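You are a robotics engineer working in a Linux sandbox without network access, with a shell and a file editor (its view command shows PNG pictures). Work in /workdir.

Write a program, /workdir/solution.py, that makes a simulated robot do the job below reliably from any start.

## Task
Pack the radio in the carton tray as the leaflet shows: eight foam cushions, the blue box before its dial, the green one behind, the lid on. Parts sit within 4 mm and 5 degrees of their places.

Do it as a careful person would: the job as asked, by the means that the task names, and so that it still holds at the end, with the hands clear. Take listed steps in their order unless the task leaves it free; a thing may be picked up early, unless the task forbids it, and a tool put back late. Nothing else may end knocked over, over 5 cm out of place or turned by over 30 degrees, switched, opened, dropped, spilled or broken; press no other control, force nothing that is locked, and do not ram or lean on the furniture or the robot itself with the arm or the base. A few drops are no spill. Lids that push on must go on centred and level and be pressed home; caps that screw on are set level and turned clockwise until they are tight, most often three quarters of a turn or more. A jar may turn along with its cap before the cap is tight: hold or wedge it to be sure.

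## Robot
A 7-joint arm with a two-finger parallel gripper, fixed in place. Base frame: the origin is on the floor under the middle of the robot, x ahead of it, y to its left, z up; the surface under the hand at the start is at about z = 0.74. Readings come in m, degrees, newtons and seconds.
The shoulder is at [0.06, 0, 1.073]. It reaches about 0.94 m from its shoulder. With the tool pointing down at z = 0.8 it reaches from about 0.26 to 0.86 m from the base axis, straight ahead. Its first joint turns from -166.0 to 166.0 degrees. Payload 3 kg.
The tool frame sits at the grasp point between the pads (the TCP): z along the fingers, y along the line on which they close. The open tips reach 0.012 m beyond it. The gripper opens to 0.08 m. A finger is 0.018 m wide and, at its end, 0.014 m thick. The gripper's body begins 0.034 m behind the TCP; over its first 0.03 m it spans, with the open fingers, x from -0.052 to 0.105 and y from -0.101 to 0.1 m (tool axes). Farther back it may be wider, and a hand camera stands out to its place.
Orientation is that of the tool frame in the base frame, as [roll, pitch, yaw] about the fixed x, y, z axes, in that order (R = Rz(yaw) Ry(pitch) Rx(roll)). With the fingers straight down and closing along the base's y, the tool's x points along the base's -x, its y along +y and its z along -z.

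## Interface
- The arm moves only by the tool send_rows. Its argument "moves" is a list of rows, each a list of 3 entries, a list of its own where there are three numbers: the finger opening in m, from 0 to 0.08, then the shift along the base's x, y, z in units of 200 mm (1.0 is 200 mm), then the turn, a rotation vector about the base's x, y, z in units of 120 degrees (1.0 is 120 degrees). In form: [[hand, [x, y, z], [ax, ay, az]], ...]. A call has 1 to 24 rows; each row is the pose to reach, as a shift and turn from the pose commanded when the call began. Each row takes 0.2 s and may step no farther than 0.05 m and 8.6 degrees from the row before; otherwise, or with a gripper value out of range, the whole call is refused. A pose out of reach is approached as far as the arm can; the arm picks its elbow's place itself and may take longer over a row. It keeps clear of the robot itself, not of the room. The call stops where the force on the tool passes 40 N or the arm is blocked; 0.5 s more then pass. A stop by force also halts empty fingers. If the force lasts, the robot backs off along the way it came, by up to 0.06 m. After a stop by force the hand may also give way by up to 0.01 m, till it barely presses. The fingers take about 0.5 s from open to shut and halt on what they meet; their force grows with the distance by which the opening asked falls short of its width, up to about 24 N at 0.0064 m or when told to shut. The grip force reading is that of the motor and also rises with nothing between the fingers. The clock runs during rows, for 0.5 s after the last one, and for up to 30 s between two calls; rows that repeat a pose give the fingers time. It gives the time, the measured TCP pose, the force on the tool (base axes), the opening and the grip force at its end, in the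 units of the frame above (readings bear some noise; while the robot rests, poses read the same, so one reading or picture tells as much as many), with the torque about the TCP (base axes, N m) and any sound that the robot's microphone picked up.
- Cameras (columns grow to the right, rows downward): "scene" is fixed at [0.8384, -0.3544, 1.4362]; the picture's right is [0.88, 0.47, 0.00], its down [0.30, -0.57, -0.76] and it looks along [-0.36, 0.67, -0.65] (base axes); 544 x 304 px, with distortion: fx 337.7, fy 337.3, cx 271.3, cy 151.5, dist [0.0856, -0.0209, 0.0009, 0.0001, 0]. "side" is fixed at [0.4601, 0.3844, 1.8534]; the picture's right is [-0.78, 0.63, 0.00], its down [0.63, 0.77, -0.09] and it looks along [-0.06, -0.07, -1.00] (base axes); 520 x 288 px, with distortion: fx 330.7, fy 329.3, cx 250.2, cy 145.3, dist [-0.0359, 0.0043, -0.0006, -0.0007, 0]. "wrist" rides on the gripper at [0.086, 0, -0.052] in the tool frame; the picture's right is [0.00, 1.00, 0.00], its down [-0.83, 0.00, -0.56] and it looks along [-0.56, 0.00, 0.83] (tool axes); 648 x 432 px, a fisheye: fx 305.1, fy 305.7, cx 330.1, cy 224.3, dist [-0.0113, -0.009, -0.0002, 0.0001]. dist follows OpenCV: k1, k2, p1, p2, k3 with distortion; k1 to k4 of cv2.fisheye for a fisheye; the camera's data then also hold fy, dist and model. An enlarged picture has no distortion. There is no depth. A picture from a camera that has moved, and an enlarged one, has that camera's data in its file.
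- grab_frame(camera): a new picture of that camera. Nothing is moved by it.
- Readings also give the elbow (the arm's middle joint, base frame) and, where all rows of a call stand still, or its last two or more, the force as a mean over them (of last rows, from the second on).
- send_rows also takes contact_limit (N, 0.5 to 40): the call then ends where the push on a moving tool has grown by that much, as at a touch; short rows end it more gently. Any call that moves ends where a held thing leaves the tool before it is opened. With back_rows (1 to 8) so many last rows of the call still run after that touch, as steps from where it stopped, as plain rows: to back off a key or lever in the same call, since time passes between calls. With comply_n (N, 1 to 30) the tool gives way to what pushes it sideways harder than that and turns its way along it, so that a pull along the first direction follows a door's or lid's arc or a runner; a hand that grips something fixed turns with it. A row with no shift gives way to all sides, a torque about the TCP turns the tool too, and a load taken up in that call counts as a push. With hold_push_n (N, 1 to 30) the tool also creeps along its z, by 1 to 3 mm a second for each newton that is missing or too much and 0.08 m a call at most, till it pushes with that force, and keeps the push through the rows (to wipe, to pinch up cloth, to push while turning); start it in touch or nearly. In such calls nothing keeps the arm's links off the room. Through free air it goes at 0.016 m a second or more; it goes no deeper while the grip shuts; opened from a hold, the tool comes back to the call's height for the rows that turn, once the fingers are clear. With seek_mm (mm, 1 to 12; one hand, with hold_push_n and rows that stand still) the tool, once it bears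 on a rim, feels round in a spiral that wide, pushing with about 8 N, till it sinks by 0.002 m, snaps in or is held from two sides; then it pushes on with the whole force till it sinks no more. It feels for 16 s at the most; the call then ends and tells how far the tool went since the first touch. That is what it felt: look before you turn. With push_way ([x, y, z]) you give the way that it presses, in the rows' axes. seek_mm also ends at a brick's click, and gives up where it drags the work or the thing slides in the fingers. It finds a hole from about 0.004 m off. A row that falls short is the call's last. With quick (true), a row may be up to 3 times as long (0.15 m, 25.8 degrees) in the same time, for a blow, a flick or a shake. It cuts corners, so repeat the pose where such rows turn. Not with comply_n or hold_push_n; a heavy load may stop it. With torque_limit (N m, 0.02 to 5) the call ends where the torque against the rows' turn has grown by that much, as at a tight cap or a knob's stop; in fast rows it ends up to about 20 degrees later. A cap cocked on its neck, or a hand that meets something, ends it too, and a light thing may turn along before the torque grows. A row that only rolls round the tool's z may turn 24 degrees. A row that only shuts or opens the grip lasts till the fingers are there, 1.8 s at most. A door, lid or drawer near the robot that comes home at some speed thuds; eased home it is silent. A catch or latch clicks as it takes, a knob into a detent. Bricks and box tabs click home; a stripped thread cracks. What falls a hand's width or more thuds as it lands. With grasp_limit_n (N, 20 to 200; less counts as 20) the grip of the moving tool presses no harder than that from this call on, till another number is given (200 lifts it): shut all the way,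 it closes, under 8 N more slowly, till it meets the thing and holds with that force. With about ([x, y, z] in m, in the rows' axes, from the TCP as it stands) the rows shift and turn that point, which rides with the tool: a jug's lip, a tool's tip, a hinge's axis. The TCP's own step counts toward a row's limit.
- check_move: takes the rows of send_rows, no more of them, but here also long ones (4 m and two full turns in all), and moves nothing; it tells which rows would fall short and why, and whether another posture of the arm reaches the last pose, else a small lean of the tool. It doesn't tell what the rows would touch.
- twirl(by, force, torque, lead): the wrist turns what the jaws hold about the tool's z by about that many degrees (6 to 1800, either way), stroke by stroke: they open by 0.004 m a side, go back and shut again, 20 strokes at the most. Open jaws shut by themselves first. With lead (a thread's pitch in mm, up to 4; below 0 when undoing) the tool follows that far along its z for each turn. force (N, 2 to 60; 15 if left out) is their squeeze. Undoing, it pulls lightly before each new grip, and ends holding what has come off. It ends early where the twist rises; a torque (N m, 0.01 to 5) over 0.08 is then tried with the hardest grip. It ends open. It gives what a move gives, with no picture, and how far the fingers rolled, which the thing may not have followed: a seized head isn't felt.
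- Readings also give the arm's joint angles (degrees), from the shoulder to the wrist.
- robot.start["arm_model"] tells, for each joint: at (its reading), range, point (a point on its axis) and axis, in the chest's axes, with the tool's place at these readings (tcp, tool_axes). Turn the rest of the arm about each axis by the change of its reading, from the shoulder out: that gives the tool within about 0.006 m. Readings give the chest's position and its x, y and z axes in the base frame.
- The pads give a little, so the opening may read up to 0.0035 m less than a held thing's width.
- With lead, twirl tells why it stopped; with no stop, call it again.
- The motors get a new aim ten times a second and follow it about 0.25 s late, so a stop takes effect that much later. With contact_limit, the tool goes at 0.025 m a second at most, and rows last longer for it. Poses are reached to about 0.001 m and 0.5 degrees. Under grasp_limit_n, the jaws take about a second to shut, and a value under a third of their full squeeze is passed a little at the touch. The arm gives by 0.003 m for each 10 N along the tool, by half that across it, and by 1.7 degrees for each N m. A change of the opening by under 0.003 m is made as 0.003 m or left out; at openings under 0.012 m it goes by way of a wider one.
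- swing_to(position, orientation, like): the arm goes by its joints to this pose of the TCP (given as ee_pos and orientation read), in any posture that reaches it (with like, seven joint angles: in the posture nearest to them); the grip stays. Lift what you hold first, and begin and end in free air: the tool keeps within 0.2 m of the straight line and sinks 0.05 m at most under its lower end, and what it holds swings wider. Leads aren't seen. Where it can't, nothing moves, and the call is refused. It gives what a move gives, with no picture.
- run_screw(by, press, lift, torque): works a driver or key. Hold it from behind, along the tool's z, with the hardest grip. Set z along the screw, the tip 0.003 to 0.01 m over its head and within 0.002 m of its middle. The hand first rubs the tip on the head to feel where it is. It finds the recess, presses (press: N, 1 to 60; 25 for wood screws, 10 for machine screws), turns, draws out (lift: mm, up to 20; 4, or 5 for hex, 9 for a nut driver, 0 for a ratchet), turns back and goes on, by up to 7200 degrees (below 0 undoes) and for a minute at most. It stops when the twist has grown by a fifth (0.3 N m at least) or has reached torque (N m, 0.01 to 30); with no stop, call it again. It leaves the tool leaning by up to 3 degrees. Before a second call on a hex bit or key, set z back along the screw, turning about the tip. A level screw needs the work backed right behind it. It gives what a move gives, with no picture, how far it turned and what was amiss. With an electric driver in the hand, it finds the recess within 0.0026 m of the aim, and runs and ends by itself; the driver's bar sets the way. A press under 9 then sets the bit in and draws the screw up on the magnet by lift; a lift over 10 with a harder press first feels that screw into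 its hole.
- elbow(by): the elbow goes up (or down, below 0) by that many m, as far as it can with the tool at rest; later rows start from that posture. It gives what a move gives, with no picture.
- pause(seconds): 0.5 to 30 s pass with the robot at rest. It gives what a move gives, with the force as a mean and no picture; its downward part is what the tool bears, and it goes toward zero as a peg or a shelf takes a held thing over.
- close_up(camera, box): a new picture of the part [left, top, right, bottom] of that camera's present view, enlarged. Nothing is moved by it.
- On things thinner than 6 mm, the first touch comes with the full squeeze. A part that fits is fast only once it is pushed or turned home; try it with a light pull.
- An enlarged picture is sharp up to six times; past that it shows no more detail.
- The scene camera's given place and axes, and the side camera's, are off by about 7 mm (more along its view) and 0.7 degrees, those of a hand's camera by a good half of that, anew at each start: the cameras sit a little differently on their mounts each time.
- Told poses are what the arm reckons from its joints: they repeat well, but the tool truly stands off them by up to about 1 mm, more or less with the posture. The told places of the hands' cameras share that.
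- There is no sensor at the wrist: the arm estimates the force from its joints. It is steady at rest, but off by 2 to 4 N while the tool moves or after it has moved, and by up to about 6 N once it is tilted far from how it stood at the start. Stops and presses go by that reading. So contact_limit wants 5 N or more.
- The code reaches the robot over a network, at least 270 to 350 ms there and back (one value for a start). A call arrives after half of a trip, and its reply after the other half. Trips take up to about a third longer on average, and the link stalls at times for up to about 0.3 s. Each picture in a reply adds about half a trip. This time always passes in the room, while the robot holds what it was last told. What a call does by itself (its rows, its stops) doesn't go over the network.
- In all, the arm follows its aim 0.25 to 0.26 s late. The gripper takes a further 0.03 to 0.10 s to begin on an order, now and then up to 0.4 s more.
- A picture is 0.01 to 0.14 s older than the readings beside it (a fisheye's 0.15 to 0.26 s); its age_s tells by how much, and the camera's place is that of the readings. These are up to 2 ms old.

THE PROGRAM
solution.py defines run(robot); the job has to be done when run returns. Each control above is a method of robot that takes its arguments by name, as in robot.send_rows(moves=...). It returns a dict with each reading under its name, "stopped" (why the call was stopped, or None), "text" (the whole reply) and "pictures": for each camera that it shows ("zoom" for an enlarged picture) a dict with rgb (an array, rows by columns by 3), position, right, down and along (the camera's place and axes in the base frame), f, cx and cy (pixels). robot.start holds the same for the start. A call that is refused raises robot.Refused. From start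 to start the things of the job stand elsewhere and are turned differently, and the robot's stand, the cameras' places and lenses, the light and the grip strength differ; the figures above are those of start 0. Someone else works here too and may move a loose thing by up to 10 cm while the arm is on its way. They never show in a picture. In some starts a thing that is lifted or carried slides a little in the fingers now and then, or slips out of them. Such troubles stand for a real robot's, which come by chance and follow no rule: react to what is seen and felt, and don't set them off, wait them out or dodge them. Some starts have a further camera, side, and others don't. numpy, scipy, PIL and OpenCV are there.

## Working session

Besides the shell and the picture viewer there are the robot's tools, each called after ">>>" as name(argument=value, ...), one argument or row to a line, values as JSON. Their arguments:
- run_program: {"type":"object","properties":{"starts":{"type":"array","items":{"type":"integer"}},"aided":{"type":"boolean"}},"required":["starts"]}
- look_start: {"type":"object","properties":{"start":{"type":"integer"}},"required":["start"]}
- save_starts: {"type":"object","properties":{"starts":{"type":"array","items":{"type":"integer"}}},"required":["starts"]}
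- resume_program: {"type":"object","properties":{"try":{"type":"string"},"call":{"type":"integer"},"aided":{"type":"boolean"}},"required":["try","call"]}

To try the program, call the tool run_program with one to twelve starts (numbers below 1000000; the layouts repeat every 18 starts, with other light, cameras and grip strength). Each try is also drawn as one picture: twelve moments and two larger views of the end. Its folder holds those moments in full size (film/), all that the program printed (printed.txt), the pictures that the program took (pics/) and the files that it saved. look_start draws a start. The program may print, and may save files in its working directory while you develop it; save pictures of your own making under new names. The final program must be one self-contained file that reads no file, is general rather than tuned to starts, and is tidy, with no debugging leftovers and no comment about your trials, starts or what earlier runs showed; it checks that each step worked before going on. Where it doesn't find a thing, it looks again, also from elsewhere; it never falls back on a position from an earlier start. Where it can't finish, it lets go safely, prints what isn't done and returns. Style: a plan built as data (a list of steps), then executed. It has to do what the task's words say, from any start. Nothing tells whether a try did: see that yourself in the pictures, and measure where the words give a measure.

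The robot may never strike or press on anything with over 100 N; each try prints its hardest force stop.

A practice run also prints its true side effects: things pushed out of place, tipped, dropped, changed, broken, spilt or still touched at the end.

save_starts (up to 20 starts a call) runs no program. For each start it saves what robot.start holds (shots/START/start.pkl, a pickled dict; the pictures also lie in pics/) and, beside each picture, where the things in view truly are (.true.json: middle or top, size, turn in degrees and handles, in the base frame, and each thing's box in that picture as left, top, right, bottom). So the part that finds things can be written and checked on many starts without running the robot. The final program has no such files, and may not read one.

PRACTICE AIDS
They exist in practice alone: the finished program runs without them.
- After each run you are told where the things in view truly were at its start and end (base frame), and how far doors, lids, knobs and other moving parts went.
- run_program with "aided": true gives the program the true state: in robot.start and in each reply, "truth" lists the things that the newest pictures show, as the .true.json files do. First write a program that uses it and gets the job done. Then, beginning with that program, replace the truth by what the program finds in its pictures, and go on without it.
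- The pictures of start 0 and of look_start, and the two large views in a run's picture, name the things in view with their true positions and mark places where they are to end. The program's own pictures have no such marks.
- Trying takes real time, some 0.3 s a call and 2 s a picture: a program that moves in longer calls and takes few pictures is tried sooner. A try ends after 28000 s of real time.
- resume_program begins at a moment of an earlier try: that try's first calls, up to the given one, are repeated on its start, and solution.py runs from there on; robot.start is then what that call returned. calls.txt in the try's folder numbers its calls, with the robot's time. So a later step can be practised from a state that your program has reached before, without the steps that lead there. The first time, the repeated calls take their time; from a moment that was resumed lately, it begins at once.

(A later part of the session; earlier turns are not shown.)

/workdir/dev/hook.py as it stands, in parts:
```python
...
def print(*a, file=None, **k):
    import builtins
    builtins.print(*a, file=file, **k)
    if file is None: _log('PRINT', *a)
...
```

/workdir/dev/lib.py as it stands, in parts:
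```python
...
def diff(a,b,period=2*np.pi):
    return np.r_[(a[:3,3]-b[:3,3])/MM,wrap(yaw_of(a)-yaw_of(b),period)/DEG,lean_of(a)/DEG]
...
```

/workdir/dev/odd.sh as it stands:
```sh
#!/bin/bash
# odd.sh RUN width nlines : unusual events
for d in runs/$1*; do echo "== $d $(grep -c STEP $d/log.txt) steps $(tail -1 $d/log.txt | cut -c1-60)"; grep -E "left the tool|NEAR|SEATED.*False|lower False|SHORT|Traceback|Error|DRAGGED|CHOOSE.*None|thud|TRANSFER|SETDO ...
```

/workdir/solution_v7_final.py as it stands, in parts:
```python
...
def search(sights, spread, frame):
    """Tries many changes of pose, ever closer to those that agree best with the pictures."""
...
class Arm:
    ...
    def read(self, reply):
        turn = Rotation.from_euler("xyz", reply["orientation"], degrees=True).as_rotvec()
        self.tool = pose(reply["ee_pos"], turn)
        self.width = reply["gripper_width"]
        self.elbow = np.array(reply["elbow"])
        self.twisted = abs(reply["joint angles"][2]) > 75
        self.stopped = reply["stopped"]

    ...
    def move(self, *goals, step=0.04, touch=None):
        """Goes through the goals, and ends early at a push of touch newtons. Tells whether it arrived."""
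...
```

View /workdir/v/a.png

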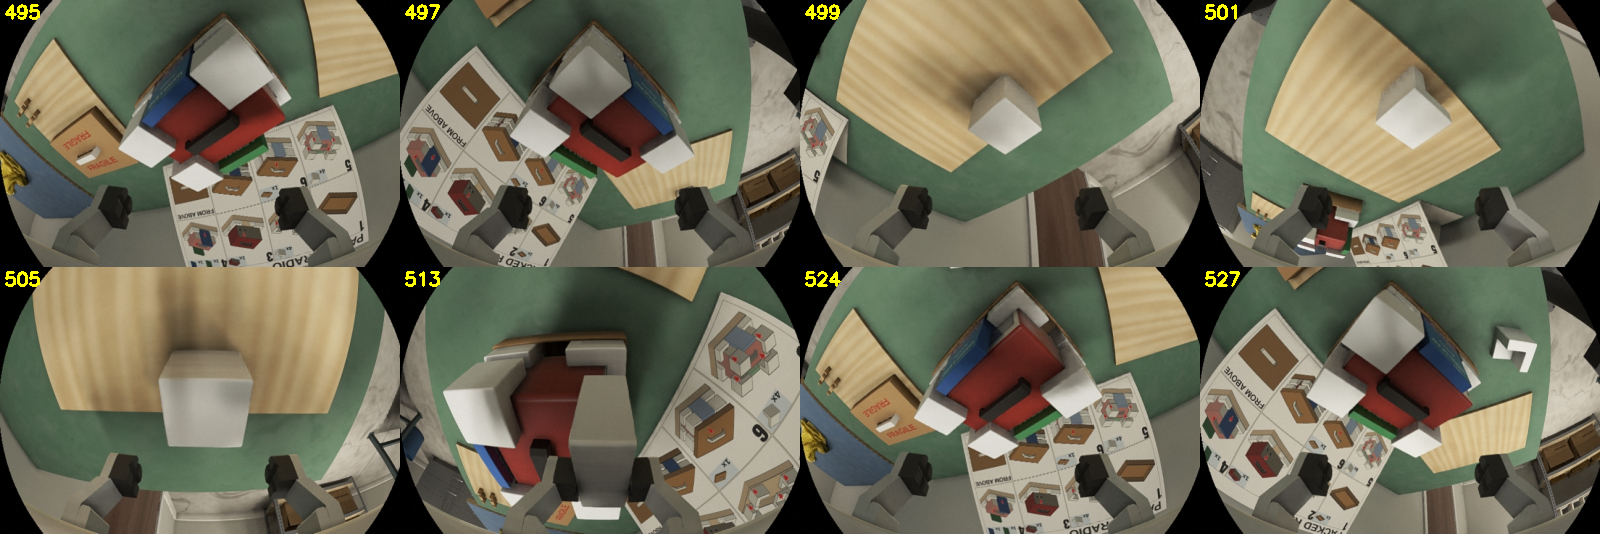

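>>> run_program(
  starts=[1208],
  aided=true,
)

```text
start 1208: the program ran to its end; ended at 873 s after 370 calls; force stops 1, the hardest at 40 N; side effects: none; picture: runs/067_start1208/film.png
truly, at the start (base frame, m): shallow carton tray middle [0.655, 0.389, 0.757], turned -29.0 degrees; foam cushion cap middle [0.236, 0.566, 0.777], turned -48.0 degrees; foam cushion cap middle [0.298, 0.498, 0.777], turned 42.0 degrees; foam cushion cap middle [0.36, 0.43, 0.777], turned 132.0 degrees; foam cushion cap middle [0.434, 0.497, 0.777], turned -138.0 degrees; foam cushion cap middle [0.372, 0.565, 0.777], turned 174.0 degrees; foam cushion cap middle [0.31, 0.633, 0.777], turned -92.0 degrees; foam cushion cap middle [0.445, 0.633, 0.777], turned 0.0 degrees; foam cushion cap middle [0.507, 0.565, 0.777], turned 87.0 degrees; red table radio middle [0.693, 0.085, 0.802], turned -11.0 degrees; blue lead box middle [0.794, -0.016, 0.811], turned 43.0 degrees; green aerial box middle [0.824, -0.049, 0.811], turned 43.0 degrees; carton lid with a handle middle [0.873, 0.164, 0.773], turned -47.0 degrees
truly, at the end (base frame, m): shallow carton tray middle [0.656, 0.387, 0.757], turned -28.0 degrees; foam cushion cap middle [0.697, 0.313, 0.772], turned 62.0 degrees; foam cushion cap middle [0.572, 0.379, 0.772], turned -28.0 degrees; foam cushion cap middle [0.615, 0.461, 0.772], turned -118.0 degrees; foam cushion cap middle [0.74, 0.394, 0.772], turned 152.0 degrees; foam cushion cap middle [0.74, 0.392, 0.842], turned 178.0 degrees; foam cushion cap middle [0.616, 0.459, 0.842], turned -80.0 degrees; foam cushion cap middle [0.697, 0.313, 0.842], turned 100.0 degrees; foam cushion cap middle [0.573, 0.379, 0.842], turned 44.0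 degrees; red table radio middle [0.656, 0.386, 0.815], turned -28.0 degrees; blue lead box middle [0.624, 0.33, 0.804], turned -28.0 degrees; green aerial box middle [0.686, 0.443, 0.804], turned -28.0 degrees; carton lid with a handle middle [0.655, 0.384, 0.872], turned -28.0 degrees; board for the radio middle [0.824, 0.106, 0.755], turned -47.0 degrees; leaflet for the packed radio middle [0.814, 0.564, 0.873], turned -44.0 degrees
```

```bash
cd /workdir; dev/odd.sh 067 220 12; grep -A14 "CHOOSE radio" runs/067_start1208/log.txt | cut -c1-160; grep -A14 "CHOOSE high (-70.1, 45.1" runs/067_start1208/log.txt | cut -c1-160;  grep -A14 "CHOOSE lid" runs/067_start1208/log.txt | cut -c1-160; echo; grep -h -A6 "CHOOSE radio" runs/04[0-8]*/log.txt runs/064*/log.txt | grep see_group | awk '{print $6}' | tr '\n' ' '
```

```text
== runs/067_start1208 16 steps [368 872s] END real 1067 cpu 108
[78 199s] STOP row 1: the force on the tool passed its limit at 40 N (the readings are from after the stop) [365.3 410.1 798.9] F [-1.3, -0.4, -0.5] w 0.0078
[329 781s] TUCK [(180, [np.float64(1.8)])]
[368 872s] SCORE low 0.3/0,0.8/0,0.3/0,0.5/0 high 2.3,2.2,0.1,1.5 radio 1.0/0 blue  1.6/0 green 1.5/0 lid 3.2/0
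[144 345s] CHOOSE radio (0, 0, 21.7, 0) ((0, 0, 93), 'head -64 pitch 0')
[146 350s]   v48 pick radiox1 0.91/84 moved [-0.6 -1.   0.7][ 0.  -0.  -0.2] vs [1.9 0.6 0.4] yaw -0.2 tilt 0.1/0
[149 356s] fingers 0 -> 15.8 F [-0.8  0.  -1.3]
[154 364s]   v49 see_held radiox1 0.89/73 moved [0.5 1.5 7.9][0.5 0.2 0.1] vs [2.1 1.1 0.2] yaw -0.5 tilt 0.6/0
[154 364s]   v49 see_group trayx5 0.74/81 moved [-0.4 -0.2  0. ][ 0.  -0.1 -0.1] vs [ 1.4  0.5 -0.2] yaw -0.5 tilt 0.1/0
[155 366s]   err [-0.2  0.2 -0.6] [0.2 0.1 0. ] F [-0.2 -0.9 -5.8]
[156 369s]   err [0.5 0.5 1.9] [-0.   0.2  0. ] F [-0.1  0.8 -1.4]
[156 369s] lower True [ 0.1 -0.5  1.9][ 0.1 -0.2  0. ] [-0.1  0.8 -1.4]
[162 383s] elbow JOINTS [1.1, 34.3, 29.4, 91.4, -7.4, 56.6, -76.4] [0.296, 0.045, 1.294]
[163 383s]   v50+51 see_group trayx6 0.77/914 moved [0.4 0.6 0.2][-0.2  0.   0.1] vs [ 0.7  0.2 -0. ] yaw -0.4 tilt 0.2/0
[163 383s]   v50+51 is_seated lowx1 0.73/155 moved [-0.4  0.3 -0.3][ 0.1 -0.  -0.3] vs [ 0.1  0.9 -0.6] yaw -0.6 tilt 0.1/0
[163 383s]   v50+51 is_seated lowx1 0.72/144 moved [ 0.  -0.3  0. ][-0.  -0.1  0.1] vs [ 0.5 -0.2 -0.3] yaw -0.3 tilt 0.1/0
[163 383s]   v50+51 is_seated radiox1 0.81/290 moved [0.1 0.5 0.4][-0.1 -0.   0. ] vs [ 1.3 -0.3  0.3] yaw -0.4 tilt 0.1/0
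[163 383s] STEP 8 find the dial
[165 388s]   v52 find_dial trayx6 0.79/366 moved [-0.2 -0.2  0.1][-0.1  0.1  0.1] vs [ 0.9  0.2 -0.1] yaw -0.3 tilt 0.2/0
[305 721s] CHOOSE high (-70.1, 45.1, 52, 270) ((0, 2, 41), 'head 19 pitch 0')
[308 729s]   v87 pick highx1 0.85/116 moved [-0.8  0.3  0.1][ 0.  -0.1 -0.3] vs [-0.5  0.7  0.2] yaw 22.3 tilt 0.2/90
[311 736s] fingers 0 -> 24.8 F [-1.7 -0.7  4.8]
[316 747s]   v88 see_held highx1 0.78/105 moved [-0.5  1.7 -0.4][ 0.2 -0.1 -0.1] 
[316 747s]   v88 see_group trayx11 0.81/402 moved [ 0.2 -0.4  0.4][0.1 0.1 0.2] vs [0.8 0.1 0.2] yaw -0.6 tilt 0.2/0
[317 749s]   err [-0.2  0.3  0.2] [-0.  -0.1 -0. ] F [-0.3  0.2  0.2]
[318 752s]   err [-0.1  0.4  0.5] [-0.  -0.1 -0. ] F [-1.4  0.1 -0.6]
[318 752s] lower True [-0.3 -0.2  0.5][ 0.1  0.  -0. ] [-1.4  0.1 -0.6]
[329 781s]   v89+90 see_group trayx12 0.74/1723 moved [-0.8  0.9  0. ][-0.5  0.1  0.5] vs [ 1.3 -0.6 -0.2] yaw -0.0 tilt 0.5/0
[329 781s]   v89+90 see_group radiox5 0.75/1061 moved [ 0.  -0.8  0.3][ 0.3 -0.2  0.2] vs [ 0.7 -0.5  0.2] yaw -0.1 tilt 0.4/0
[329 781s]   v89+90 is_seated bluex1 0.85/140 moved [-1.2  0.5  0.1][-0.  -0.  -0.6] vs [ 1.1  0.4 -0.2] yaw -0.4 tilt 0.1/0
[329 781s]   v89+90 is_seated greenx1 0.84/80 moved [-0.2 -0.4  0.1][-0.  -0.  -0.7] vs [ 1.1 -0.1 -0.2] yaw -0.2 tilt 0.0/0
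[329 781s]   v89+90 is_seated highx1 0.76/271 moved [-0.4 -0.4 -0.2][ 0.1 -0.  -0.4] vs [ 0.9  0.5 -0.5] yaw -9.4 tilt 0.1/90
[329 781s]   v89+90 is_seated highx1 0.77/283 moved [-0.  -0.3  0.4][-0.  -0.1 -0.2] vs [0.4 0.5 0.1] yaw -16.3 tilt 0.1/90
[329 781s]   v89+90 is_seated highx1 0.73/193 moved [-1.7 -0.5  0.2][-0.2  0.2  0.1] vs [ 1.3 -0.1 -0.1] yaw -18.9 tilt 0.3/90
[343 822s] CHOOSE lid (0, 0, 85.5, 0) ((0, 0, 30), 'head -104 pitch -25')
[346 830s]   v95 pick lidx1 0.78/102 moved [ 0.8 -0.7  0.4][ 0.1 -0.2 -0.1] vs [ 0.7  1.1 -0.1] yaw -0.6 tilt 0.1/0
[349 836s] fingers 0 -> 15.7 F [-0.1  1.1  0.7]
[352 843s] elbow JOINTS [60.3, 34.6, -27.8, 97.7, -11.5, 40.9, 74.4] [0.2119, 0.1889, 1.2921]
[354 844s]   v96 see_held lidx1 0.53/79 moved [-0.2  2.2 -0.2][ 0.6 -0.   0.3] vs [1.8 1.8 0.4] yaw 0.3 tilt 0.4/0
[355 846s]   err [0.1 0.4 0.6] [-0.1  0.2 -0.1] F [-1.3  0.6 -0.7]
[356 848s]   err [-0.4 -0.4  0.4] [-0.1  0.3 -0.1] F [-1.   0.4 -0.1]
[357 850s]   err [-0.6  0.6  0.5] [ 0.1  0.3 -0.2] F [-2.6 -0.4  0.2]
[358 852s]   err [-0.5 -1.  -0.2] [ 0.1  0.1 -0.1] F [ 0.2 -0.2  0.5]
[359 853s]   err [ 0.2 -0.3  0.5] [ 0.1  0.  -0.2] F [-0.5  0.8  1. ]
[360 854s] STOP row 2: touch [655.3 383.8 892.7] F [-2.2, 0.5, 1.5] w 0.0155
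[360 854s]   err [0.2 0.  3.7] [ 0.1  0.  -0.1] F [-2.2  0.5  1.5]
[360 854s] lower True [0.1 0.2 3.7][ 0.1  0.  -0.1] [-2.2  0.5  1.5]
[367 868s]   v97+98 see_group trayx13 0.70/1250 moved [-0.1 -0.2  0. ][-0.4 -0.1 -0.2] vs [ 1.4 -0.3 -0.2] yaw -0.2 tilt 0.4/0
[367 868s]   v97+98 see_group radiox5 0.68/237 moved [ 0.5  0.4 -0.2][ 0.1 -0.1  0. ] vs [ 1.4 -0.3 -0.3] yaw -0.2 tilt 0.2/0

0.71/166 0.70/116 0.78/160 0.75/154 0.70/159 0.72/84 0.69/167 0.71/125 0.73/108 0.76/110 0.72/166 0.75/163 0.73/165 0.68/163 0.74/144 0.74/144 0.75/160 0.67/163 0.68/167 0.76/159 0.69/144 0.70/167 0.75/129 0.68/166 0.68/159 0.75/116 0.79/165 0.70/131 0.74/161 0.73/162 0.74/164 0.69/162 0.75/113 0.70/161 0.74/164 0.77/163 0.70/163 0.77/160 0.71/156 0.68/156 0.71/161 0.70/158 
```

```bash
cd /workdir; cat dev/probe.py; cat > solution.py <<'E'
import numpy as np
def run(robot):
    T = {}
    for cam in ('scene', 'wrist'):
        for x in robot.grab_frame(camera=cam).get('truth') or []: T[x['name'], tuple(np.round(x['centre'], 3))] = x
    a = np.radians(-26); R = np.array([[np.cos(a), np.sin(a), 0], [-np.sin(a), np.cos(a), 0], [0, 0, 1]])
    f = lambda c: (R @ (np.array(c) - (0.655, 0.389, 0)) * 1000).round().astype(int).tolist()
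    print(f(robot.start['ee_pos']), robot.start['gripper_width'], robot.start['contact_force'], robot.start['stopped'])
    print(' '.join(f"{x['name'][:4]}{f(x['centre'])}t{x['tilt']}" for x in T.values() if x['centre'][2] > 0.79 and 'leaf' not in x['name']))
E
python - <<'E'
import re,glob,collections,numpy as np
d=collections.defaultdict(list)
for f in sorted(glob.glob('/workdir/runs/04[0-8]_*/log.txt')+glob.glob('/workdir/runs/06[47]_*/log.txt')):
    step=None
    for l in open(f):
        m=re.search(r'STEP \d+ (\w+)',l)
        if m: step=m.group(1)
        m=re.search(r' v\d+ (see_group|see_held) \w+ ([\d.]+)/(\d+)',l)
        if m: d[step,m.group(1)].append((float(m.group(2)),int(m.group(3))))
for k,v in sorted(d.items()):
    v=np.array(v); print(k,len(v),'score',np.sort(v[:,0])[:5],np.median(v[:,0]),'count',np.sort(v[:,1])[:5],np.median(v[:,1]))
E
```

```text
import numpy as np, cv2
def run(robot):
    T={}
    for cam in ('scene','wrist','side'):
        try: r=robot.grab_frame(camera=cam)
        except Exception: continue
        for x in r.get('truth') or []: T[x['name'],tuple(np.round(x['centre'],3))]=x
    T=list(T.values()); tray=[x for x in T if 'tray' in x['name']][0]
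    a=np.radians(tray['yaw']); R=np.array([[np.cos(a),np.sin(a)],[-np.sin(a),np.cos(a)]])
    print('tray',tray['centre'],tray['yaw'],'F',r.get('contact_force'),'ee',r.get('ee_pos'),r.get('orientation'))
    for x in T:
        if 'board' in x['name'] or 'leaflet' in x['name']: continue
        print(x['name'][:10],np.round(np.r_[R@(np.array(x['centre'][:2])-tray['centre'][:2]),x['centre'][2]]*1000,1),round((x['yaw']-tray['yaw']+45)%90-45,1),x['tilt'])
('blue', 'see_group') 88 score [0.76 0.77 0.77 0.77 0.78] 0.83 count [200. 208. 220. 223. 223.] 262.5
('blue', 'see_held') 89 score [0.81 0.82 0.84 0.84 0.84] 0.9 count [62. 63. 67. 67. 67.] 73.0
('green', 'see_group') 92 score [0.74 0.74 0.75 0.76 0.78] 0.83 count [178. 180. 186. 198. 203.] 305.5
('green', 'see_held') 94 score [0.53 0.57 0.66 0.7  0.74] 0.89 count [62. 65. 65. 65. 65.] 73.0
('high', 'see_group') 180 score [0.72 0.75 0.75 0.75 0.75] 0.81 count [129. 132. 135. 135. 136.] 299.0
('high', 'see_held') 204 score [0.6  0.61 0.63 0.64 0.64] 0.75 count [61. 64. 74. 83. 86.] 109.0
('lid', 'see_held') 44 score [0.53 0.64 0.66 0.67 0.67] 0.73 count [72. 73. 74. 75. 76.] 80.5
('low', 'see_group') 179 score [0.02 0.02 0.67 0.68 0.7 ] 0.78 count [100. 109. 110. 113. 116.] 301.0
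('low', 'see_held') 184 score [0.57 0.67 0.69 0.69 0.7 ] 0.79 count [62. 68. 76. 77. 80.] 101.0
('radio', 'see_group') 44 score [0.67 0.68 0.68 0.68 0.68] 0.725 count [ 81.  84. 108. 110. 113.] 160.0
('radio', 'see_held') 44 score [0.73 0.73 0.75 0.76 0.76] 0.8 count [72. 73. 88. 91. 93.] 107.0
```

>>> resume_program(
  try="066_start1208",
  call=516,
  aided=true,
)

```text
start 1208: the program ran to its end; ended at 1153 s after 2 calls; force stops 0; side effects: cushion is still touched; picture: runs/068_start1208/film.png
truly, at the start (base frame, m): shallow carton tray middle [0.655, 0.389, 0.757], turned -29.0 degrees; foam cushion cap middle [0.236, 0.566, 0.777], turned -48.0 degrees; foam cushion cap middle [0.298, 0.498, 0.777], turned 42.0 degrees; foam cushion cap middle [0.36, 0.43, 0.777], turned 132.0 degrees; foam cushion cap middle [0.434, 0.497, 0.777], turned -138.0 degrees; foam cushion cap middle [0.372, 0.565, 0.777], turned 174.0 degrees; foam cushion cap middle [0.31, 0.633, 0.777], turned -92.0 degrees; foam cushion cap middle [0.445, 0.633, 0.777], turned 0.0 degrees; foam cushion cap middle [0.507, 0.565, 0.777], turned 87.0 degrees; red table radio middle [0.693, 0.085, 0.802], turned -11.0 degrees; blue lead box middle [0.794, -0.016, 0.811], turned 43.0 degrees; green aerial box middle [0.824, -0.049, 0.811], turned 43.0 degrees; carton lid with a handle middle [0.873, 0.164, 0.773], turned -47.0 degrees
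truly, at the end (base frame, m): shallow carton tray middle [0.655, 0.389, 0.757], turned -26.0 degrees; foam cushion cap middle [0.699, 0.317, 0.772], turned 64.0 degrees; foam cushion cap middle [0.571, 0.38, 0.772], turned -26.0 degrees; foam cushion cap middle [0.612, 0.462, 0.772], turned -116.0 degrees; foam cushion cap middle [0.739, 0.399, 0.772], turned 154.0 degrees; foam cushion cap middle [0.739, 0.399, 0.842], turned -26.0 degrees; foam cushion cap middle [0.614, 0.461, 0.842], turned -26.0 degrees; foam cushion cap middle [0.571, 0.381, 0.842], turned -27.0 degrees; foam cushion cap middle [0.494, 0.3, 0.768], turned 19.0 degrees; red table radio middle [0.656, 0.389, 0.815], turned -26.0 degrees; blue lead box middle [0.627, 0.33, 0.804], turned -27.0 degrees; green aerial box middle [0.683, 0.446, 0.804], turned -26.0 degrees; carton lid with a handle middle [0.873, 0.164, 0.773], turned -47.0 degrees; leaflet for the packed radio middle [0.814, 0.564, 0.873], turned -44.0 degrees; board for foam cushions middle [0.387, 0.579, 0.744], turned -48.0 degrees; board for the radio middle [0.824, 0.106, 0.755], turned -47.0 degrees
[-72, -41, 869] 0.0485 [-2.2, -2.1, -0.2] None
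foam[71, 46, 842]t90 foam[-68, 47, 842]t90 foam[-72, -44, 842]t89 red [1, 0, 815]t0 blue[1, -65, 804]t0 gree[0, 64, 804]t0
```

```bash
cd /workdir; python - <<'E'
import glob,os
fs=[os.path.basename(f)[:3] for f in sorted(glob.glob('runs/066_start1208/pics/*_wrist.png'))][1:]
L=[l.split() for l in open('runs/066_start1208/calls.txt')]
g=[l for l in L if l[-1]=='grab_frame']; print(len(fs),len(g))
m={c[0]:f for f,c in zip(fs,g)}
print('; '.join(f"{l[0]} {l[1]} {m.get(l[0],'')}" for l in L if 455<=int(l[0])<=490))
E
```

```text
161 161
455 994.8 ; 456 997.6 ; 457 999.3 ; 458 1001.0 ; 459 1005.7 ; 460 1008.8 ; 461 1010.7 ; 462 1011.2 513; 463 1013.1 ; 464 1015.9 ; 465 1017.9 ; 466 1024.5 ; 467 1026.3 ; 468 1029.9 ; 469 1033.2 ; 470 1034.2 ; 471 1035.8 ; 472 1039.3 ; 473 1039.7 524; 474 1044.5 ; 475 1044.9 527; 476 1050.4 ; 477 1050.7 529; 478 1055.6 ; 479 1055.9 531; 480 1061.1 ; 481 1061.4 533; 482 1066.3 ; 483 1066.6 535; 484 1070.2 ; 485 1070.6 537; 486 1075.5 ; 487 1075.8 539; 488 1081.1 ; 489 1082.5 ; 490 1082.8 542
```

>>> resume_program(
  try="066_start1208",
  call=466,
  aided=true,
)

```text
start 1208: the program ran to its end; ended at 1026 s after 2 calls; force stops 0; side effects: cushion is still touched; picture: runs/069_start1208/film.png
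truly, at the start (base frame, m): shallow carton tray middle [0.655, 0.389, 0.757], turned -29.0 degrees; foam cushion cap middle [0.236, 0.566, 0.777], turned -48.0 degrees; foam cushion cap middle [0.298, 0.498, 0.777], turned 42.0 degrees; foam cushion cap middle [0.36, 0.43, 0.777], turned 132.0 degrees; foam cushion cap middle [0.434, 0.497, 0.777], turned -138.0 degrees; foam cushion cap middle [0.372, 0.565, 0.777], turned 174.0 degrees; foam cushion cap middle [0.31, 0.633, 0.777], turned -92.0 degrees; foam cushion cap middle [0.445, 0.633, 0.777], turned 0.0 degrees; foam cushion cap middle [0.507, 0.565, 0.777], turned 87.0 degrees; red table radio middle [0.693, 0.085, 0.802], turned -11.0 degrees; blue lead box middle [0.794, -0.016, 0.811], turned 43.0 degrees; green aerial box middle [0.824, -0.049, 0.811], turned 43.0 degrees; carton lid with a handle middle [0.873, 0.164, 0.773], turned -47.0 degrees
truly, at the end (base frame, m): shallow carton tray middle [0.654, 0.388, 0.757], turned -27.0 degrees; foam cushion cap middle [0.696, 0.315, 0.772], turned 63.0 degrees; foam cushion cap middle [0.57, 0.379, 0.772], turned -27.0 degrees; foam cushion cap middle [0.612, 0.461, 0.772], turned -117.0 degrees; foam cushion cap middle [0.738, 0.397, 0.772], turned 153.0 degrees; foam cushion cap middle [0.738, 0.397, 0.842], turned -147.0 degrees; foam cushion cap middle [0.612, 0.463, 0.842], turned -116.0 degrees; foam cushion cap middle [0.699, 0.313, 0.842], turned 153.0 degrees; foam cushion cap middle [0.494, 0.3, 0.768], turned 19.0 degrees; red table radio middle [0.654, 0.387, 0.815], turned -27.0 degrees; blue lead box middle [0.626, 0.329, 0.804], turned -27.0 degrees; green aerial box middle [0.682, 0.444, 0.804], turned -26.0 degrees; carton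 lid with a handle middle [0.873, 0.164, 0.773], turned -47.0 degrees; leaflet for the packed radio middle [0.814, 0.564, 0.873], turned -44.0 degrees; board for foam cushions middle [0.387, 0.579, 0.744], turned -48.0 degrees; board for the radio middle [0.824, 0.106, 0.755], turned -47.0 degrees
[-68, 48, 869] 0.0398 [-0.7, 0.5, 0.0] None
foam[71, 44, 842]t90 foam[-71, 48, 842]t90 foam[73, -49, 842]t90 red [0, -2, 815]t0 blue[0, -67, 804]t0 gree[0, 61, 804]t0
```

>>> resume_program(
  try="066_start1208",
  call=465,
  aided=true,
)

```text
start 1208: the program ran to its end; ended at 1019 s after 2 calls; force stops 0; side effects: cushion is still touched; picture: runs/070_start1208/film.png
truly, at the start (base frame, m): shallow carton tray middle [0.655, 0.389, 0.757], turned -29.0 degrees; foam cushion cap middle [0.236, 0.566, 0.777], turned -48.0 degrees; foam cushion cap middle [0.298, 0.498, 0.777], turned 42.0 degrees; foam cushion cap middle [0.36, 0.43, 0.777], turned 132.0 degrees; foam cushion cap middle [0.434, 0.497, 0.777], turned -138.0 degrees; foam cushion cap middle [0.372, 0.565, 0.777], turned 174.0 degrees; foam cushion cap middle [0.31, 0.633, 0.777], turned -92.0 degrees; foam cushion cap middle [0.445, 0.633, 0.777], turned 0.0 degrees; foam cushion cap middle [0.507, 0.565, 0.777], turned 87.0 degrees; red table radio middle [0.693, 0.085, 0.802], turned -11.0 degrees; blue lead box middle [0.794, -0.016, 0.811], turned 43.0 degrees; green aerial box middle [0.824, -0.049, 0.811], turned 43.0 degrees; carton lid with a handle middle [0.873, 0.164, 0.773], turned -47.0 degrees
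truly, at the end (base frame, m): shallow carton tray middle [0.654, 0.389, 0.757], turned -27.0 degrees; foam cushion cap middle [0.696, 0.316, 0.772], turned 63.0 degrees; foam cushion cap middle [0.57, 0.381, 0.772], turned -27.0 degrees; foam cushion cap middle [0.613, 0.462, 0.772], turned -117.0 degrees; foam cushion cap middle [0.738, 0.397, 0.772], turned 153.0 degrees; foam cushion cap middle [0.737, 0.396, 0.842], turned 68.0 degrees; foam cushion cap middle [0.614, 0.466, 0.842], turned 9.0 degrees; foam cushion cap middle [0.695, 0.316, 0.842], turned 68.0 degrees; foam cushion cap middle [0.571, 0.381, 0.842], turned 68.0 degrees; red table radio middle [0.654, 0.389, 0.815], turned -27.0 degrees; blue lead box middle [0.625, 0.331, 0.804], turned -27.0 degrees; green aerial box middle [0.684, 0.446, 0.804], turned -27.0 degrees; carton lid with a handle middle [0.873, 0.164, 0.773], turned -47.0 degrees; leaflet for the packed radio middle [0.814, 0.564, 0.873], turned -44.0 degrees; board for foam cushions middle [0.387, 0.579, 0.744], turned -48.0 degrees; board for the radio middle [0.824, 0.106, 0.755], turned -47.0 degrees
[-69, 52, 869] 0.0245 [0.3, 0.6, 1.0] None
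foam[71, 42, 842]t90 foam[-71, 52, 842]t91 foam[68, -48, 842]t90 foam[-72, -44, 842]t90 red [-1, 0, 815]t0 blue[-2, -65, 804]t0 gree[1, 64, 804]t0 foam[-71, 51, 842]t91
```

```bash
cd /workdir; cat >> solution.py <<'E'
    print(robot.start['text'][:900])
    for _ in range(2): print(robot.pause(seconds=1)['gripper_width'])
E
```

```text
(no output)
```

>>> resume_program(
  try="066_start1208",
  call=466,
  aided=true,
)

```text
start 1208: the program ran to its end; ended at 1029 s after 4 calls; force stops 0; side effects: cushion is still touched; picture: runs/071_start1208/film.png
truly, at the start (base frame, m): shallow carton tray middle [0.655, 0.389, 0.757], turned -29.0 degrees; foam cushion cap middle [0.236, 0.566, 0.777], turned -48.0 degrees; foam cushion cap middle [0.298, 0.498, 0.777], turned 42.0 degrees; foam cushion cap middle [0.36, 0.43, 0.777], turned 132.0 degrees; foam cushion cap middle [0.434, 0.497, 0.777], turned -138.0 degrees; foam cushion cap middle [0.372, 0.565, 0.777], turned 174.0 degrees; foam cushion cap middle [0.31, 0.633, 0.777], turned -92.0 degrees; foam cushion cap middle [0.445, 0.633, 0.777], turned 0.0 degrees; foam cushion cap middle [0.507, 0.565, 0.777], turned 87.0 degrees; red table radio middle [0.693, 0.085, 0.802], turned -11.0 degrees; blue lead box middle [0.794, -0.016, 0.811], turned 43.0 degrees; green aerial box middle [0.824, -0.049, 0.811], turned 43.0 degrees; carton lid with a handle middle [0.873, 0.164, 0.773], turned -47.0 degrees
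truly, at the end (base frame, m): shallow carton tray middle [0.654, 0.388, 0.757], turned -27.0 degrees; foam cushion cap middle [0.696, 0.315, 0.772], turned 63.0 degrees; foam cushion cap middle [0.57, 0.379, 0.772], turned -27.0 degrees; foam cushion cap middle [0.612, 0.461, 0.772], turned -117.0 degrees; foam cushion cap middle [0.738, 0.397, 0.772], turned 153.0 degrees; foam cushion cap middle [0.738, 0.397, 0.842], turned -147.0 degrees; foam cushion cap middle [0.612, 0.463, 0.842], turned -109.0 degrees; foam cushion cap middle [0.699, 0.313, 0.842], turned 153.0 degrees; foam cushion cap middle [0.494, 0.3, 0.768], turned 19.0 degrees; red table radio middle [0.654, 0.387, 0.815], turned -27.0 degrees; blue lead box middle [0.626, 0.329, 0.804], turned -27.0 degrees; green aerial box middle [0.682, 0.444, 0.804], turned -26.0 degrees; carton lid with a handle middle [0.873, 0.164, 0.773], turned -47.0 degrees; leaflet for the packed radio middle [0.814, 0.564, 0.873], turned -44.0 degrees; board for foam cushions middle [0.387, 0.579, 0.744], turned -48.0 degrees; board for the radio middle [0.824, 0.106, 0.755], turned -47.0 degrees
[-68, 48, 869] 0.0398 [-0.7, 0.5, 0.0] None
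foam[71, 44, 842]t90 foam[-71, 48, 842]t90 foam[73, -49, 842]t90 red [0, -2, 815]t0 blue[0, -67, 804]t0 gree[0, 61, 804]t0
t: 1024.5
ee_pos: [0.6143, 0.4618, 0.8692]
orientation: [-179.5, 1.1, 151.9]
contact_force: [-0.7, 0.5, 0.0]
mean force: [-0.74, 0.44, 0.18]
torque: [-0.15, 0.0, -0.1]
gripper_width: 0.0398
gripper_force: 6.0
joint angles: [49.9, 44.7, -12.7, 83.3, 9.6, 53.2, 63.1]
elbow: [0.2539, 0.2021, 1.2408]
joints allow a turn about the tool's z of: [70.0, -300.0]
chest position: [0.0, -0.0, 1.0728]
chest axes: [[1.0, 0.0, 0.0], [0.0, 1.0, 0.0], [0.0, 0.0, 1.0]]
0.0478
0.0478
```

```bash
cd /workdir; python - <<'E'
import glob,collections,numpy as np,os,re
# the opening call follows the look (grab), move, move(touch), slide
out=collections.defaultdict(list)
for d in sorted(glob.glob('runs/04[0-8]_*')+glob.glob('runs/06[467]_*')):
    L=[l.split() for l in open(d+'/calls.txt')]; t=np.array([float(l[1]) for l in L]); dt=np.r_[0,np.diff(t)]; n=[l[-1] for l in L]
    for i in range(4,len(L)-6):
        if n[i-4]=='grab_frame' and all(x=='send_rows' for x in n[i-3:i+6]) and 5.2<dt[i]<9 and 2.9<dt[i+2]<5 and dt[i+1]<2.5 and dt[i-1]<3:
            out[os.path.basename(d)].append(round(dt[i],1))
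v=np.concatenate(list(out.values())); print(len(v),sorted(collections.Counter(v.tolist()).items()))
for k,x in out.items():
    f='runs/'+k+'/log.txt'
    kn=len(re.findall('SEATED False high',open(f).read())) if os.path.exists(f) else '-'
    if max(x)>6.3 or kn not in(0,'-'): print(k,[float(a) for a in x],kn)
E
git log --oneline 2>/dev/null | head -3; grep -n -A12 "seat.shape is HIGH_CAP" src_v2/60_steps.py src_v3/60_steps.py | cut -c1-170 | head -40
```

```text
268 [(5.6, 16), (5.7, 10), (5.8, 42), (5.9, 29), (6.0, 21), (6.1, 28), (6.2, 23), (6.3, 24), (6.4, 18), (6.5, 11), (6.6, 12), (6.7, 12), (6.8, 10), (6.9, 3), (7.0, 4), (7.1, 3), (7.2, 1), (7.5, 1)]
043_start62 [5.6, 5.8, 6.0] 2
043_start63 [6.9, 7.5, 6.0, 5.9] 0
043_start64 [6.7, 6.3, 5.9, 6.1] 0
043_start65 [6.7, 6.2, 5.9] 0
043_start66 [6.2, 6.4, 5.8, 6.2] 0
043_start67 [5.7, 6.2, 7.0, 5.9] 0
043_start68 [6.4, 5.8, 6.1] 0
043_start69 [6.9, 5.6, 6.5, 6.2] 0
043_start71 [6.2, 5.9, 6.6, 6.2, 6.1] 2
043_start72 [6.5, 6.5, 6.1] 0
043_start73 [6.1, 6.9, 5.8, 5.9] 0
044_start75 [5.9, 6.2, 6.4, 6.4, 5.8] 2
044_start77 [6.4, 5.7, 5.8, 6.3] 0
044_start78 [6.8, 5.6, 5.9] 0
044_start79 [6.1, 5.8, 6.4, 5.8, 6.6] 2
044_start81 [6.3, 5.7, 7.2, 6.5] 0
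045_start82 [6.3, 5.8, 7.0, 6.3] 0
045_start83 [5.8, 6.2, 6.4] 0
045_start84 [6.8, 5.9, 6.1, 5.8] 0
045_start85 [6.4, 6.2, 6.2, 6.5] 0
045_start86 [7.1, 5.9, 5.9, 6.0] 0
045_start88 [7.1, 5.8, 5.8, 6.0] 0
045_start89 [6.7, 6.8, 5.8] 2
046_start87 [5.9, 6.4, 6.0, 6.3] 0
047_start1001 [6.2, 6.6, 6.1] -
047_start1002 [5.9, 5.9, 5.8, 6.8] -
047_start1006 [5.7, 7.1, 5.8, 6.4] -
047_start1007 [6.2, 6.7, 6.8, 5.8] -
047_start1008 [6.6, 5.9, 6.4, 5.6, 6.2] -
047_start1010 [6.1, 6.6, 5.6, 6.1] -
047_start1011 [6.7, 5.8, 6.1] -
048_start1008 [5.9, 5.6, 6.2, 6.6] 0
064_start1100 [5.6, 6.1, 5.9, 6.6] 0
064_start1101 [6.8, 6.1, 7.0, 5.7] 0
064_start1102 [6.5, 5.8, 6.7, 5.8] 0
064_start1103 [6.1, 6.0, 6.7, 6.2] 0
064_start1105 [6.3, 6.4, 5.6, 6.8] 0
064_start1106 [5.8, 5.6, 6.3, 6.5] 0
064_start1107 [6.6, 6.3, 6.1, 6.2] 0
064_start1108 [6.6, 6.7, 6.3, 6.4] 0
064_start1109 [6.7, 6.5, 5.8] 0
064_start1111 [6.1, 6.3, 6.8, 5.8] 0
066_start1200 [6.6, 5.8, 5.6, 5.9] -
066_start1201 [6.2, 6.7, 6.4, 6.8] -
066_start1202 [6.0, 6.2, 6.1, 6.5] -
066_start1203 [5.9, 6.4, 6.0, 6.1] -
066_start1204 [6.5, 7.0, 6.3, 6.0] -
066_start1205 [6.6, 6.1, 5.8, 5.9] -
066_start1206 [6.7, 6.2, 6.2] -
066_start1208 [5.6, 5.8, 6.7, 6.6, 5.9, 5.9] -
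066_start1209 [5.9, 6.3, 6.3, 6.5] -
066_start1211 [6.8, 6.1, 6.4, 6.1] -
067_start1208 [5.6, 6.4, 6.3, 6.4] 0
src_v2/60_steps.py:226:        elif seat.shape is HIGH_CAP:
src_v2/60_steps.py-227-            # The wall's inner face, 10 mm from the middle, is kept at the radio while the foam swells.
src_v2/60_steps.py-228-            widths = np.linspace(arm.width / MM, 48, 7)
src_v2/60_steps.py-229-            tools = [tool_for(-0.5, -10 * (1 - width / hold.width)) for width in widths]
src_v2/60_steps.py-230-            arm.move(tools[0], step=0.001, free=False)
src_v2/60_steps.py-231-            arm.send(np.repeat(tools[1:], 4, axis=0), np.repeat(widths[1:] * MM, 4))
src_v2/60_steps.py-232-            arm.move(tool_for(2.5, -1.4), step=0.001, free=False)
src_v2/60_steps.py-233-            arm.send([arm.aim] * 12, np.repeat([52, 56, 62], 4) * MM)
src_v2/60_steps.py-234-            arm.move(tool_for(2.5, 3.8), tool_for(2.5, 0), step=0.001, free=False)
src_v2/60_steps.py-235-        elif seat.shape in BOXES:
src_v2/60_steps.py-236-            arm.send([arm.aim] * 5, [(hold.width + 2) * MM] * 5)
src_v2/60_steps.py-237-
src_v2/60_steps.py-238-    def let_go(self, hold):
--
src_v3/60_steps.py:238:        elif seat.shape is HIGH_CAP:
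src_v3/60_steps.py-239-            # The wall's inner face, 10 mm from the middle, is kept at the radio while the foam swells.
src_v3/60_steps.py-240-            widths = np.linspace(arm.width / MM, 48, 7)
src_v3/60_steps.py-241-            tools = [tool_for(-0.5, -10 * (1 - width / hold.width)) for width in widths]
src_v3/60_steps.py-242-            arm.move(tools[0], step=0.001)
src_v3/60_steps.py-243-            arm.send(np.repeat(tools[1:], 4, axis=0), np.repeat(widths[1:] * MM, 4))
src_v3/60_steps.py-244-            arm.move(tool_for(2.5, -1.4), step=0.001)
src_v3/60_steps.py-245-            arm.send([arm.aim] * 12, np.repeat([52, 56, 62], 4) * MM)
src_v3/60_steps.py-246-            arm.move(tool_for(2.5, 3.8), tool_for(2.5, 0), step=0.001)
src_v3/60_steps.py-247-        elif seat.shape in BOXES:
src_v3/60_steps.py-248-            arm.send([arm.aim] * 5, [(hold.width + 2) * MM] * 5)
src_v3/60_steps.py-249-
src_v3/60_steps.py-250-    def set_down(self, place):
--
src_v3/60_steps.py:356:                 for turn in (0, 90) if seat.shape is HIGH_CAP and self.tucks[seat] < 3]
src_v3/60_steps.py-357-        return [(seat, side) for seat, side in sides
src_v3/60_steps.py-358-                if apply(inv(side), self.seated[seat].outline)[:, 0].min() < -29.5 * MM]
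src_v3/60_steps.py-359-
src_v3/60_steps.py-360-    def tuck(self):
src_v3/60_steps.py-361-        """Pushes a high cushion up to the radio with the side of the shut fingers."""
src_v3/60_steps.py-362-        scene, arm = self.scene, self.arm
src_v3/60_steps.py-363-        seat, side = self.proud_sides()[0]
src_v3/60_steps.py-364-        self.tucks[seat] += 1
src_v3/60_steps.py-365-        outside, home = min(ways_to_tuck(side, scene.obstacles()), key=awkwardness, default=(None, None))
src_v3/60_steps.py-366-        if outside is None:
src_v3/60_steps.py-367-            return
```

```bash
cd /workdir; for r in 043_start62 043_start71 044_start75 044_start79 045_start89; do echo == $r; grep -B40 -m1 "SEATED False high" runs/$r/log.txt | grep -E "STEP|CHOOSE|STOP|lower|MEDDLE|SEATED|see_held|fingers" | tail -7 | cut -c1-170; grep "SEATED False high" runs/$r/log.txt | head -3 | tail -2; grep -E "NEAR" runs/$r/log.txt | tail -1 | cut -c1-200; done
```

```text
== 043_start62
[362 861s] lower True [ 0.   0.2 -0. ][ 0.2 -0.1 -0.1] [0.9 0.9 2.3]
[373 889s] STEP 17 high cushion 4
[378 903s] CHOOSE high (-70.1, 45.1, 52, 270) ((0, 2, 41), 'head 9 pitch 0')
[383 914s] fingers 0 -> 26.6 F [0.7 0.8 4.8]
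[388 924s]   v115 see_held highx1 0.81/109 moved [ 0.8 -0.6  0.5][-0.2 -0.7 -0.1] 
[390 929s] lower True [-0.3  0.  -0.5][0.3 0.1 0.1] [ 2.3 -0.6  0.5]
[401 957s] SEATED False high (-70.1, 45.1, 52, 270)
[401 957s] SEATED False high (-70.1, 45.1, 52, 270)
[413 991s] SEATED False high (-70.1, 45.1, 52, 270)
[288 674s] NEAR [323. 602. 777.] [('foam c', [254, 662, 777], 90), ('foam c', [278, 558, 777], 90)]
== 043_start71
[322 787s] fingers 0 -> 15.4 F [-1.8  1.2  0.6]
[327 797s]   v89 see_held lidx1 0.70/77 moved [ 1.1  1.2 -0.3][ 0.2  0.1 -0.1] vs [-0.5  1.3  0. ] yaw 0.2 tilt 0.3/0
[329 801s] STOP row 2: touch [518.8 487.9 908.7] F [-1.2, 0.6, -1.8] w 0.0154
[330 802s] lower False [ 0.1 -0.7 44.7][-0.2 -0.1 -0. ] [-0.5 -0.6 -1.6]
[333 811s]   v90 see_held lidx1 0.71/76 moved [ 0.3 -0.4  0.2][-0.8 -0.1 -0.2] vs [-0.  1. -0.] yaw -0.4 tilt 0.9/1
[335 815s] STOP row 1: touch [751.7 281.5 791.4] F [-0.3, 0.6, 0.0] w 0.0154
[341 829s] SEATED False high (-70.1, -45.1, 52, 0)
[341 829s] SEATED False high (-70.1, -45.1, 52, 0)
[347 844s] SEATED False high (-70.1, -45.1, 52, 0)
== 044_start75
[343 824s] CHOOSE lid (0, 0, 85.5, 0) ((0, 0, 30), 'head -113 pitch 0')
[349 838s] fingers 0 -> 16.0 F [-0.4  1.2 -0.8]
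[352 845s] STOP MEDDLE the held thing left the tool [537.7 482.1 929.6] F [-1.2, 0.5, -0.9] w 0.0281
[426 1088s] SEATED False high (-70.1, -45.1, 52, 0)
[426 1088s] SEATED False high (-70.1, -45.1, 52, 0)
[431 1101s] SEATED False high (-70.1, -45.1, 52, 0)
[471 1232s] NEAR [494. 430. 842.] [('shallo', [475, 511, 757], 0), ('foam c', [408, 461, 772], 0), ('foam c', [494, 429, 772], 0), ('foam c', [410, 462, 842], 90), ('foam c', [485, 360, 768], 0), ('re
== 044_start79
[324 803s] lower True [-0.3  0.7 -0.2][ 0.1 -0.   0.3] [-0.1  0.8 -0.8]
[335 832s] STEP 16 high cushion 3
[340 845s] CHOOSE high (70.1, 45.1, 52, 180) ((2, 0, 41), 'head 39 pitch 0')
[346 860s] fingers 0 -> 25.2 F [-0.2  0.6  0.8]
[350 867s]   v106 see_held highx1 0.84/105 moved [-0.1  0.2 -0.5][ 0.6  1.  -1.1] 
[352 872s] lower True [ 0.   0.4 -0. ][0.  0.  0.2] [ 1.   1.1 -0.8]
[364 904s] SEATED False high (70.1, -45.1, 52, 90)
[364 904s] SEATED False high (70.1, -45.1, 52, 90)
[368 915s] SEATED False high (70.1, -45.1, 52, 90)
[577 1553s] NEAR [828. 192. 796.] [('carton', [829, 192, 773], 0)]
== 045_start89
[575 1427s] SEATED False high (-70.1, 45.1, 52, 270)
[575 1427s] SEATED False high (-70.1, 45.1, 52, 270)
[580 1440s] SEATED False high (-70.1, 45.1, 52, 270)
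[717 1836s] NEAR [750. 303. 783.] [('carton', [745, 305, 774], 163)]
```

```bash
cd /workdir; cat > /tmp/kick.py <<'E'
import numpy as np
VARIANTS = ['old']; N = 24
def run(robot):
    a = np.radians(-26.6); R = np.array([[np.cos(a), np.sin(a), 0], [-np.sin(a), np.cos(a), 0], [0, 0, 1]])
    f = lambda c: R @ (np.array(c) - (0.654, 0.389, 0)) * 1000
    log = open('log.txt', 'w')
    def truth():
        T = {}
        for cam in ('scene',):
            for x in robot.grab_frame(camera=cam).get('truth') or []: T[x['name'], tuple(np.round(x['centre'], 3))] = x
        out = {}
        for x in T.values():
            c = f(x['centre'])
            if 'table radio' in x['name']: out['r'] = c
            if 'cap' in x['name'] and c[2] > 820: out[{(-1, -1): 1, (1, -1): 2, (1, 1): 3, (-1, 1): 4}[int(np.sign(c[0])), int(np.sign(c[1]))]] = c
        return out
    at = np.zeros(3)
    def go(rows):
        nonlocal at
        r = robot.send_rows(moves=[[w / 1000, (R.T @ (np.array(p) - at) / 200).tolist(), [0, 0, 0]] for w, p in rows]); at = np.array(rows[-1][1], float)
        return r
    t0 = truth(); print('start', {k: v.round(1).tolist() for k, v in t0.items()}, file=log)
    for n in range(N):
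        v = VARIANTS[n % len(VARIANTS)]; e = [0, -0.7, -1.4][n // len(VARIANTS) % 3] + (t0['r'][1] - R0[1] if n else 0)
        if not n: R0 = t0['r']
        W = np.linspace(24.5, 48, 7); P = [(0, e - 10 * (w - 24.5) / 56, 0) for w in W]
        r = go([(0, (0, e + 1, 0)), (0, P[0]), (0, P[0])])
        if v == 'old': rows = [(w, p) for w, p in zip(W[1:], P[1:]) for _ in range(4)]
        else: rows = [row for w, p, q in zip(W[1:], P, P[1:]) for row in [(w, p), (w, p), (w, q), (w, q)]]
        r2 = go(rows); t1 = truth()
        print(n, v, round(e, 1), 'w', r['gripper_width'], r2['gripper_width'], round(r2['t'] - r['t'], 1), (r2['stopped'] or '')[-30:], ' '.join(f"{k}:{(t1[k] - t0[k])[:2].round().astype(int).tolist()}" if k in t1 else f'{k}:gone' for k in t0 if k != 4 and (k not in t1 or abs(t1[k] - t0[k]).max() > 0.3)), file=log, flush=True)
        t0 = t1
        go([(48, (0, e + 3, 0))] * 2); go([(0, (0, e + 3, 0))] * 3)
E
cp /tmp/kick.py solution.py
```

```text
(no output)
```

>>> resume_program(
  try="066_start1208",
  call=465,
  aided=true,
)

```text
start 1208: the program ran to its end; ended at 1287 s after 121 calls; force stops 0; side effects: none; picture: runs/072_start1208/film.png
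truly, at the start (base frame, m): shallow carton tray middle [0.655, 0.389, 0.757], turned -29.0 degrees; foam cushion cap middle [0.236, 0.566, 0.777], turned -48.0 degrees; foam cushion cap middle [0.298, 0.498, 0.777], turned 42.0 degrees; foam cushion cap middle [0.36, 0.43, 0.777], turned 132.0 degrees; foam cushion cap middle [0.434, 0.497, 0.777], turned -138.0 degrees; foam cushion cap middle [0.372, 0.565, 0.777], turned 174.0 degrees; foam cushion cap middle [0.31, 0.633, 0.777], turned -92.0 degrees; foam cushion cap middle [0.445, 0.633, 0.777], turned 0.0 degrees; foam cushion cap middle [0.507, 0.565, 0.777], turned 87.0 degrees; red table radio middle [0.693, 0.085, 0.802], turned -11.0 degrees; blue lead box middle [0.794, -0.016, 0.811], turned 43.0 degrees; green aerial box middle [0.824, -0.049, 0.811], turned 43.0 degrees; carton lid with a handle middle [0.873, 0.164, 0.773], turned -47.0 degrees
truly, at the end (base frame, m): shallow carton tray middle [0.649, 0.383, 0.757], turned -25.0 degrees; foam cushion cap middle [0.694, 0.311, 0.772], turned 65.0 degrees; foam cushion cap middle [0.566, 0.371, 0.772], turned -25.0 degrees; foam cushion cap middle [0.605, 0.454, 0.772], turned -115.0 degrees; foam cushion cap middle [0.733, 0.394, 0.772], turned 155.0 degrees; foam cushion cap middle [0.733, 0.393, 0.842], turned 94.0 degrees; foam cushion cap middle [0.53, 0.618, 0.777], turned 107.0 degrees; foam cushion cap middle [0.693, 0.311, 0.842], turned 77.0 degrees; foam cushion cap middle [0.566, 0.371, 0.842], turned 47.0 degrees; red table radio middle [0.649, 0.382, 0.815], turned -25.0 degrees; blue lead box middle [0.622, 0.323, 0.804], turned -25.0 degrees; green aerial box middle [0.677, 0.441, 0.804], turned -25.0 degrees; carton lid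 with a handle middle [0.873, 0.164, 0.773], turned -47.0 degrees; leaflet for the packed radio middle [0.814, 0.564, 0.873], turned -44.0 degrees; board for foam cushions middle [0.387, 0.579, 0.744], turned -48.0 degrees; board for the radio middle [0.824, 0.106, 0.755], turned -47.0 degrees
```

```bash
cd /workdir; cat $(ls -d runs/07* | tail -1)/log.txt
```

```text
start {3: [71.1, 43.4, 842.0], 4: [-70.7, 51.8, 842.0], 2: [69.3, -46.9, 842.0], 1: [-70.6, -44.3, 842.0], 'r': [0.0, 0.0, 815.0]}
0 old 0 w 0.0246 0.048 5.9  1:[0, -1] r:[0, -1]
1 old -1.6 w 0.0245 0.0482 5.8  3:[-1, 0] 1:[0, -1] r:[0, -1]
2 old -3.6 w 0.0248 0.048 6.8  3:[0, -1] 2:[1, -2] 1:[0, -3] r:[0, -2]
3 old -4.5 w 0.025 0.0482 6.6  3:[0, -1] 1:[0, -1]
4 old -5.2 w 0.0246 0.0482 5.8  r:[-1, 0]
5 old -6.3 w 0.0246 0.0478 5.8  3:[-1, 0] 2:[0, -1] 1:[0, -2] r:[1, -2]
6 old -6.7 w 0.0246 0.0483 6.4  1:[0, -1]
7 old -7.4 w 0.0246 0.0483 5.9  3:[-1, 0] 2:[0, -1] 1:[0, -1] r:[-1, 0]
8 old -8.6 w 0.0246 0.0477 6.3  3:[0, -1] 2:[0, -1] 1:[-1, 0] r:[0, -1]
9 old -8.5 w 0.0 0.048 6.4  
10 old -9.2 w 0.0 0.048 6.0  
11 old -9.9 w 0.0 0.048 6.6  
12 old -8.5 w 0.0 0.048 6.7  
13 old -9.2 w 0.0 0.048 6.0  
14 old -9.9 w 0.0 0.048 6.6  
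15 old -8.5 w 0.0 0.048 6.2  
16 old -9.2 w 0.0 0.048 6.6  
17 old -9.9 w 0.0 0.048 6.2  
18 old -8.5 w 0.0 0.048 5.8  
19 old -9.2 w 0.0 0.048 5.8  
20 old -9.9 w 0.0 0.048 6.6  
21 old -8.5 w 0.0 0.048 6.0  
22 old -9.2 w 0.0 0.048 6.4  
23 old -9.9 w 0.0 0.048 6.3  
```

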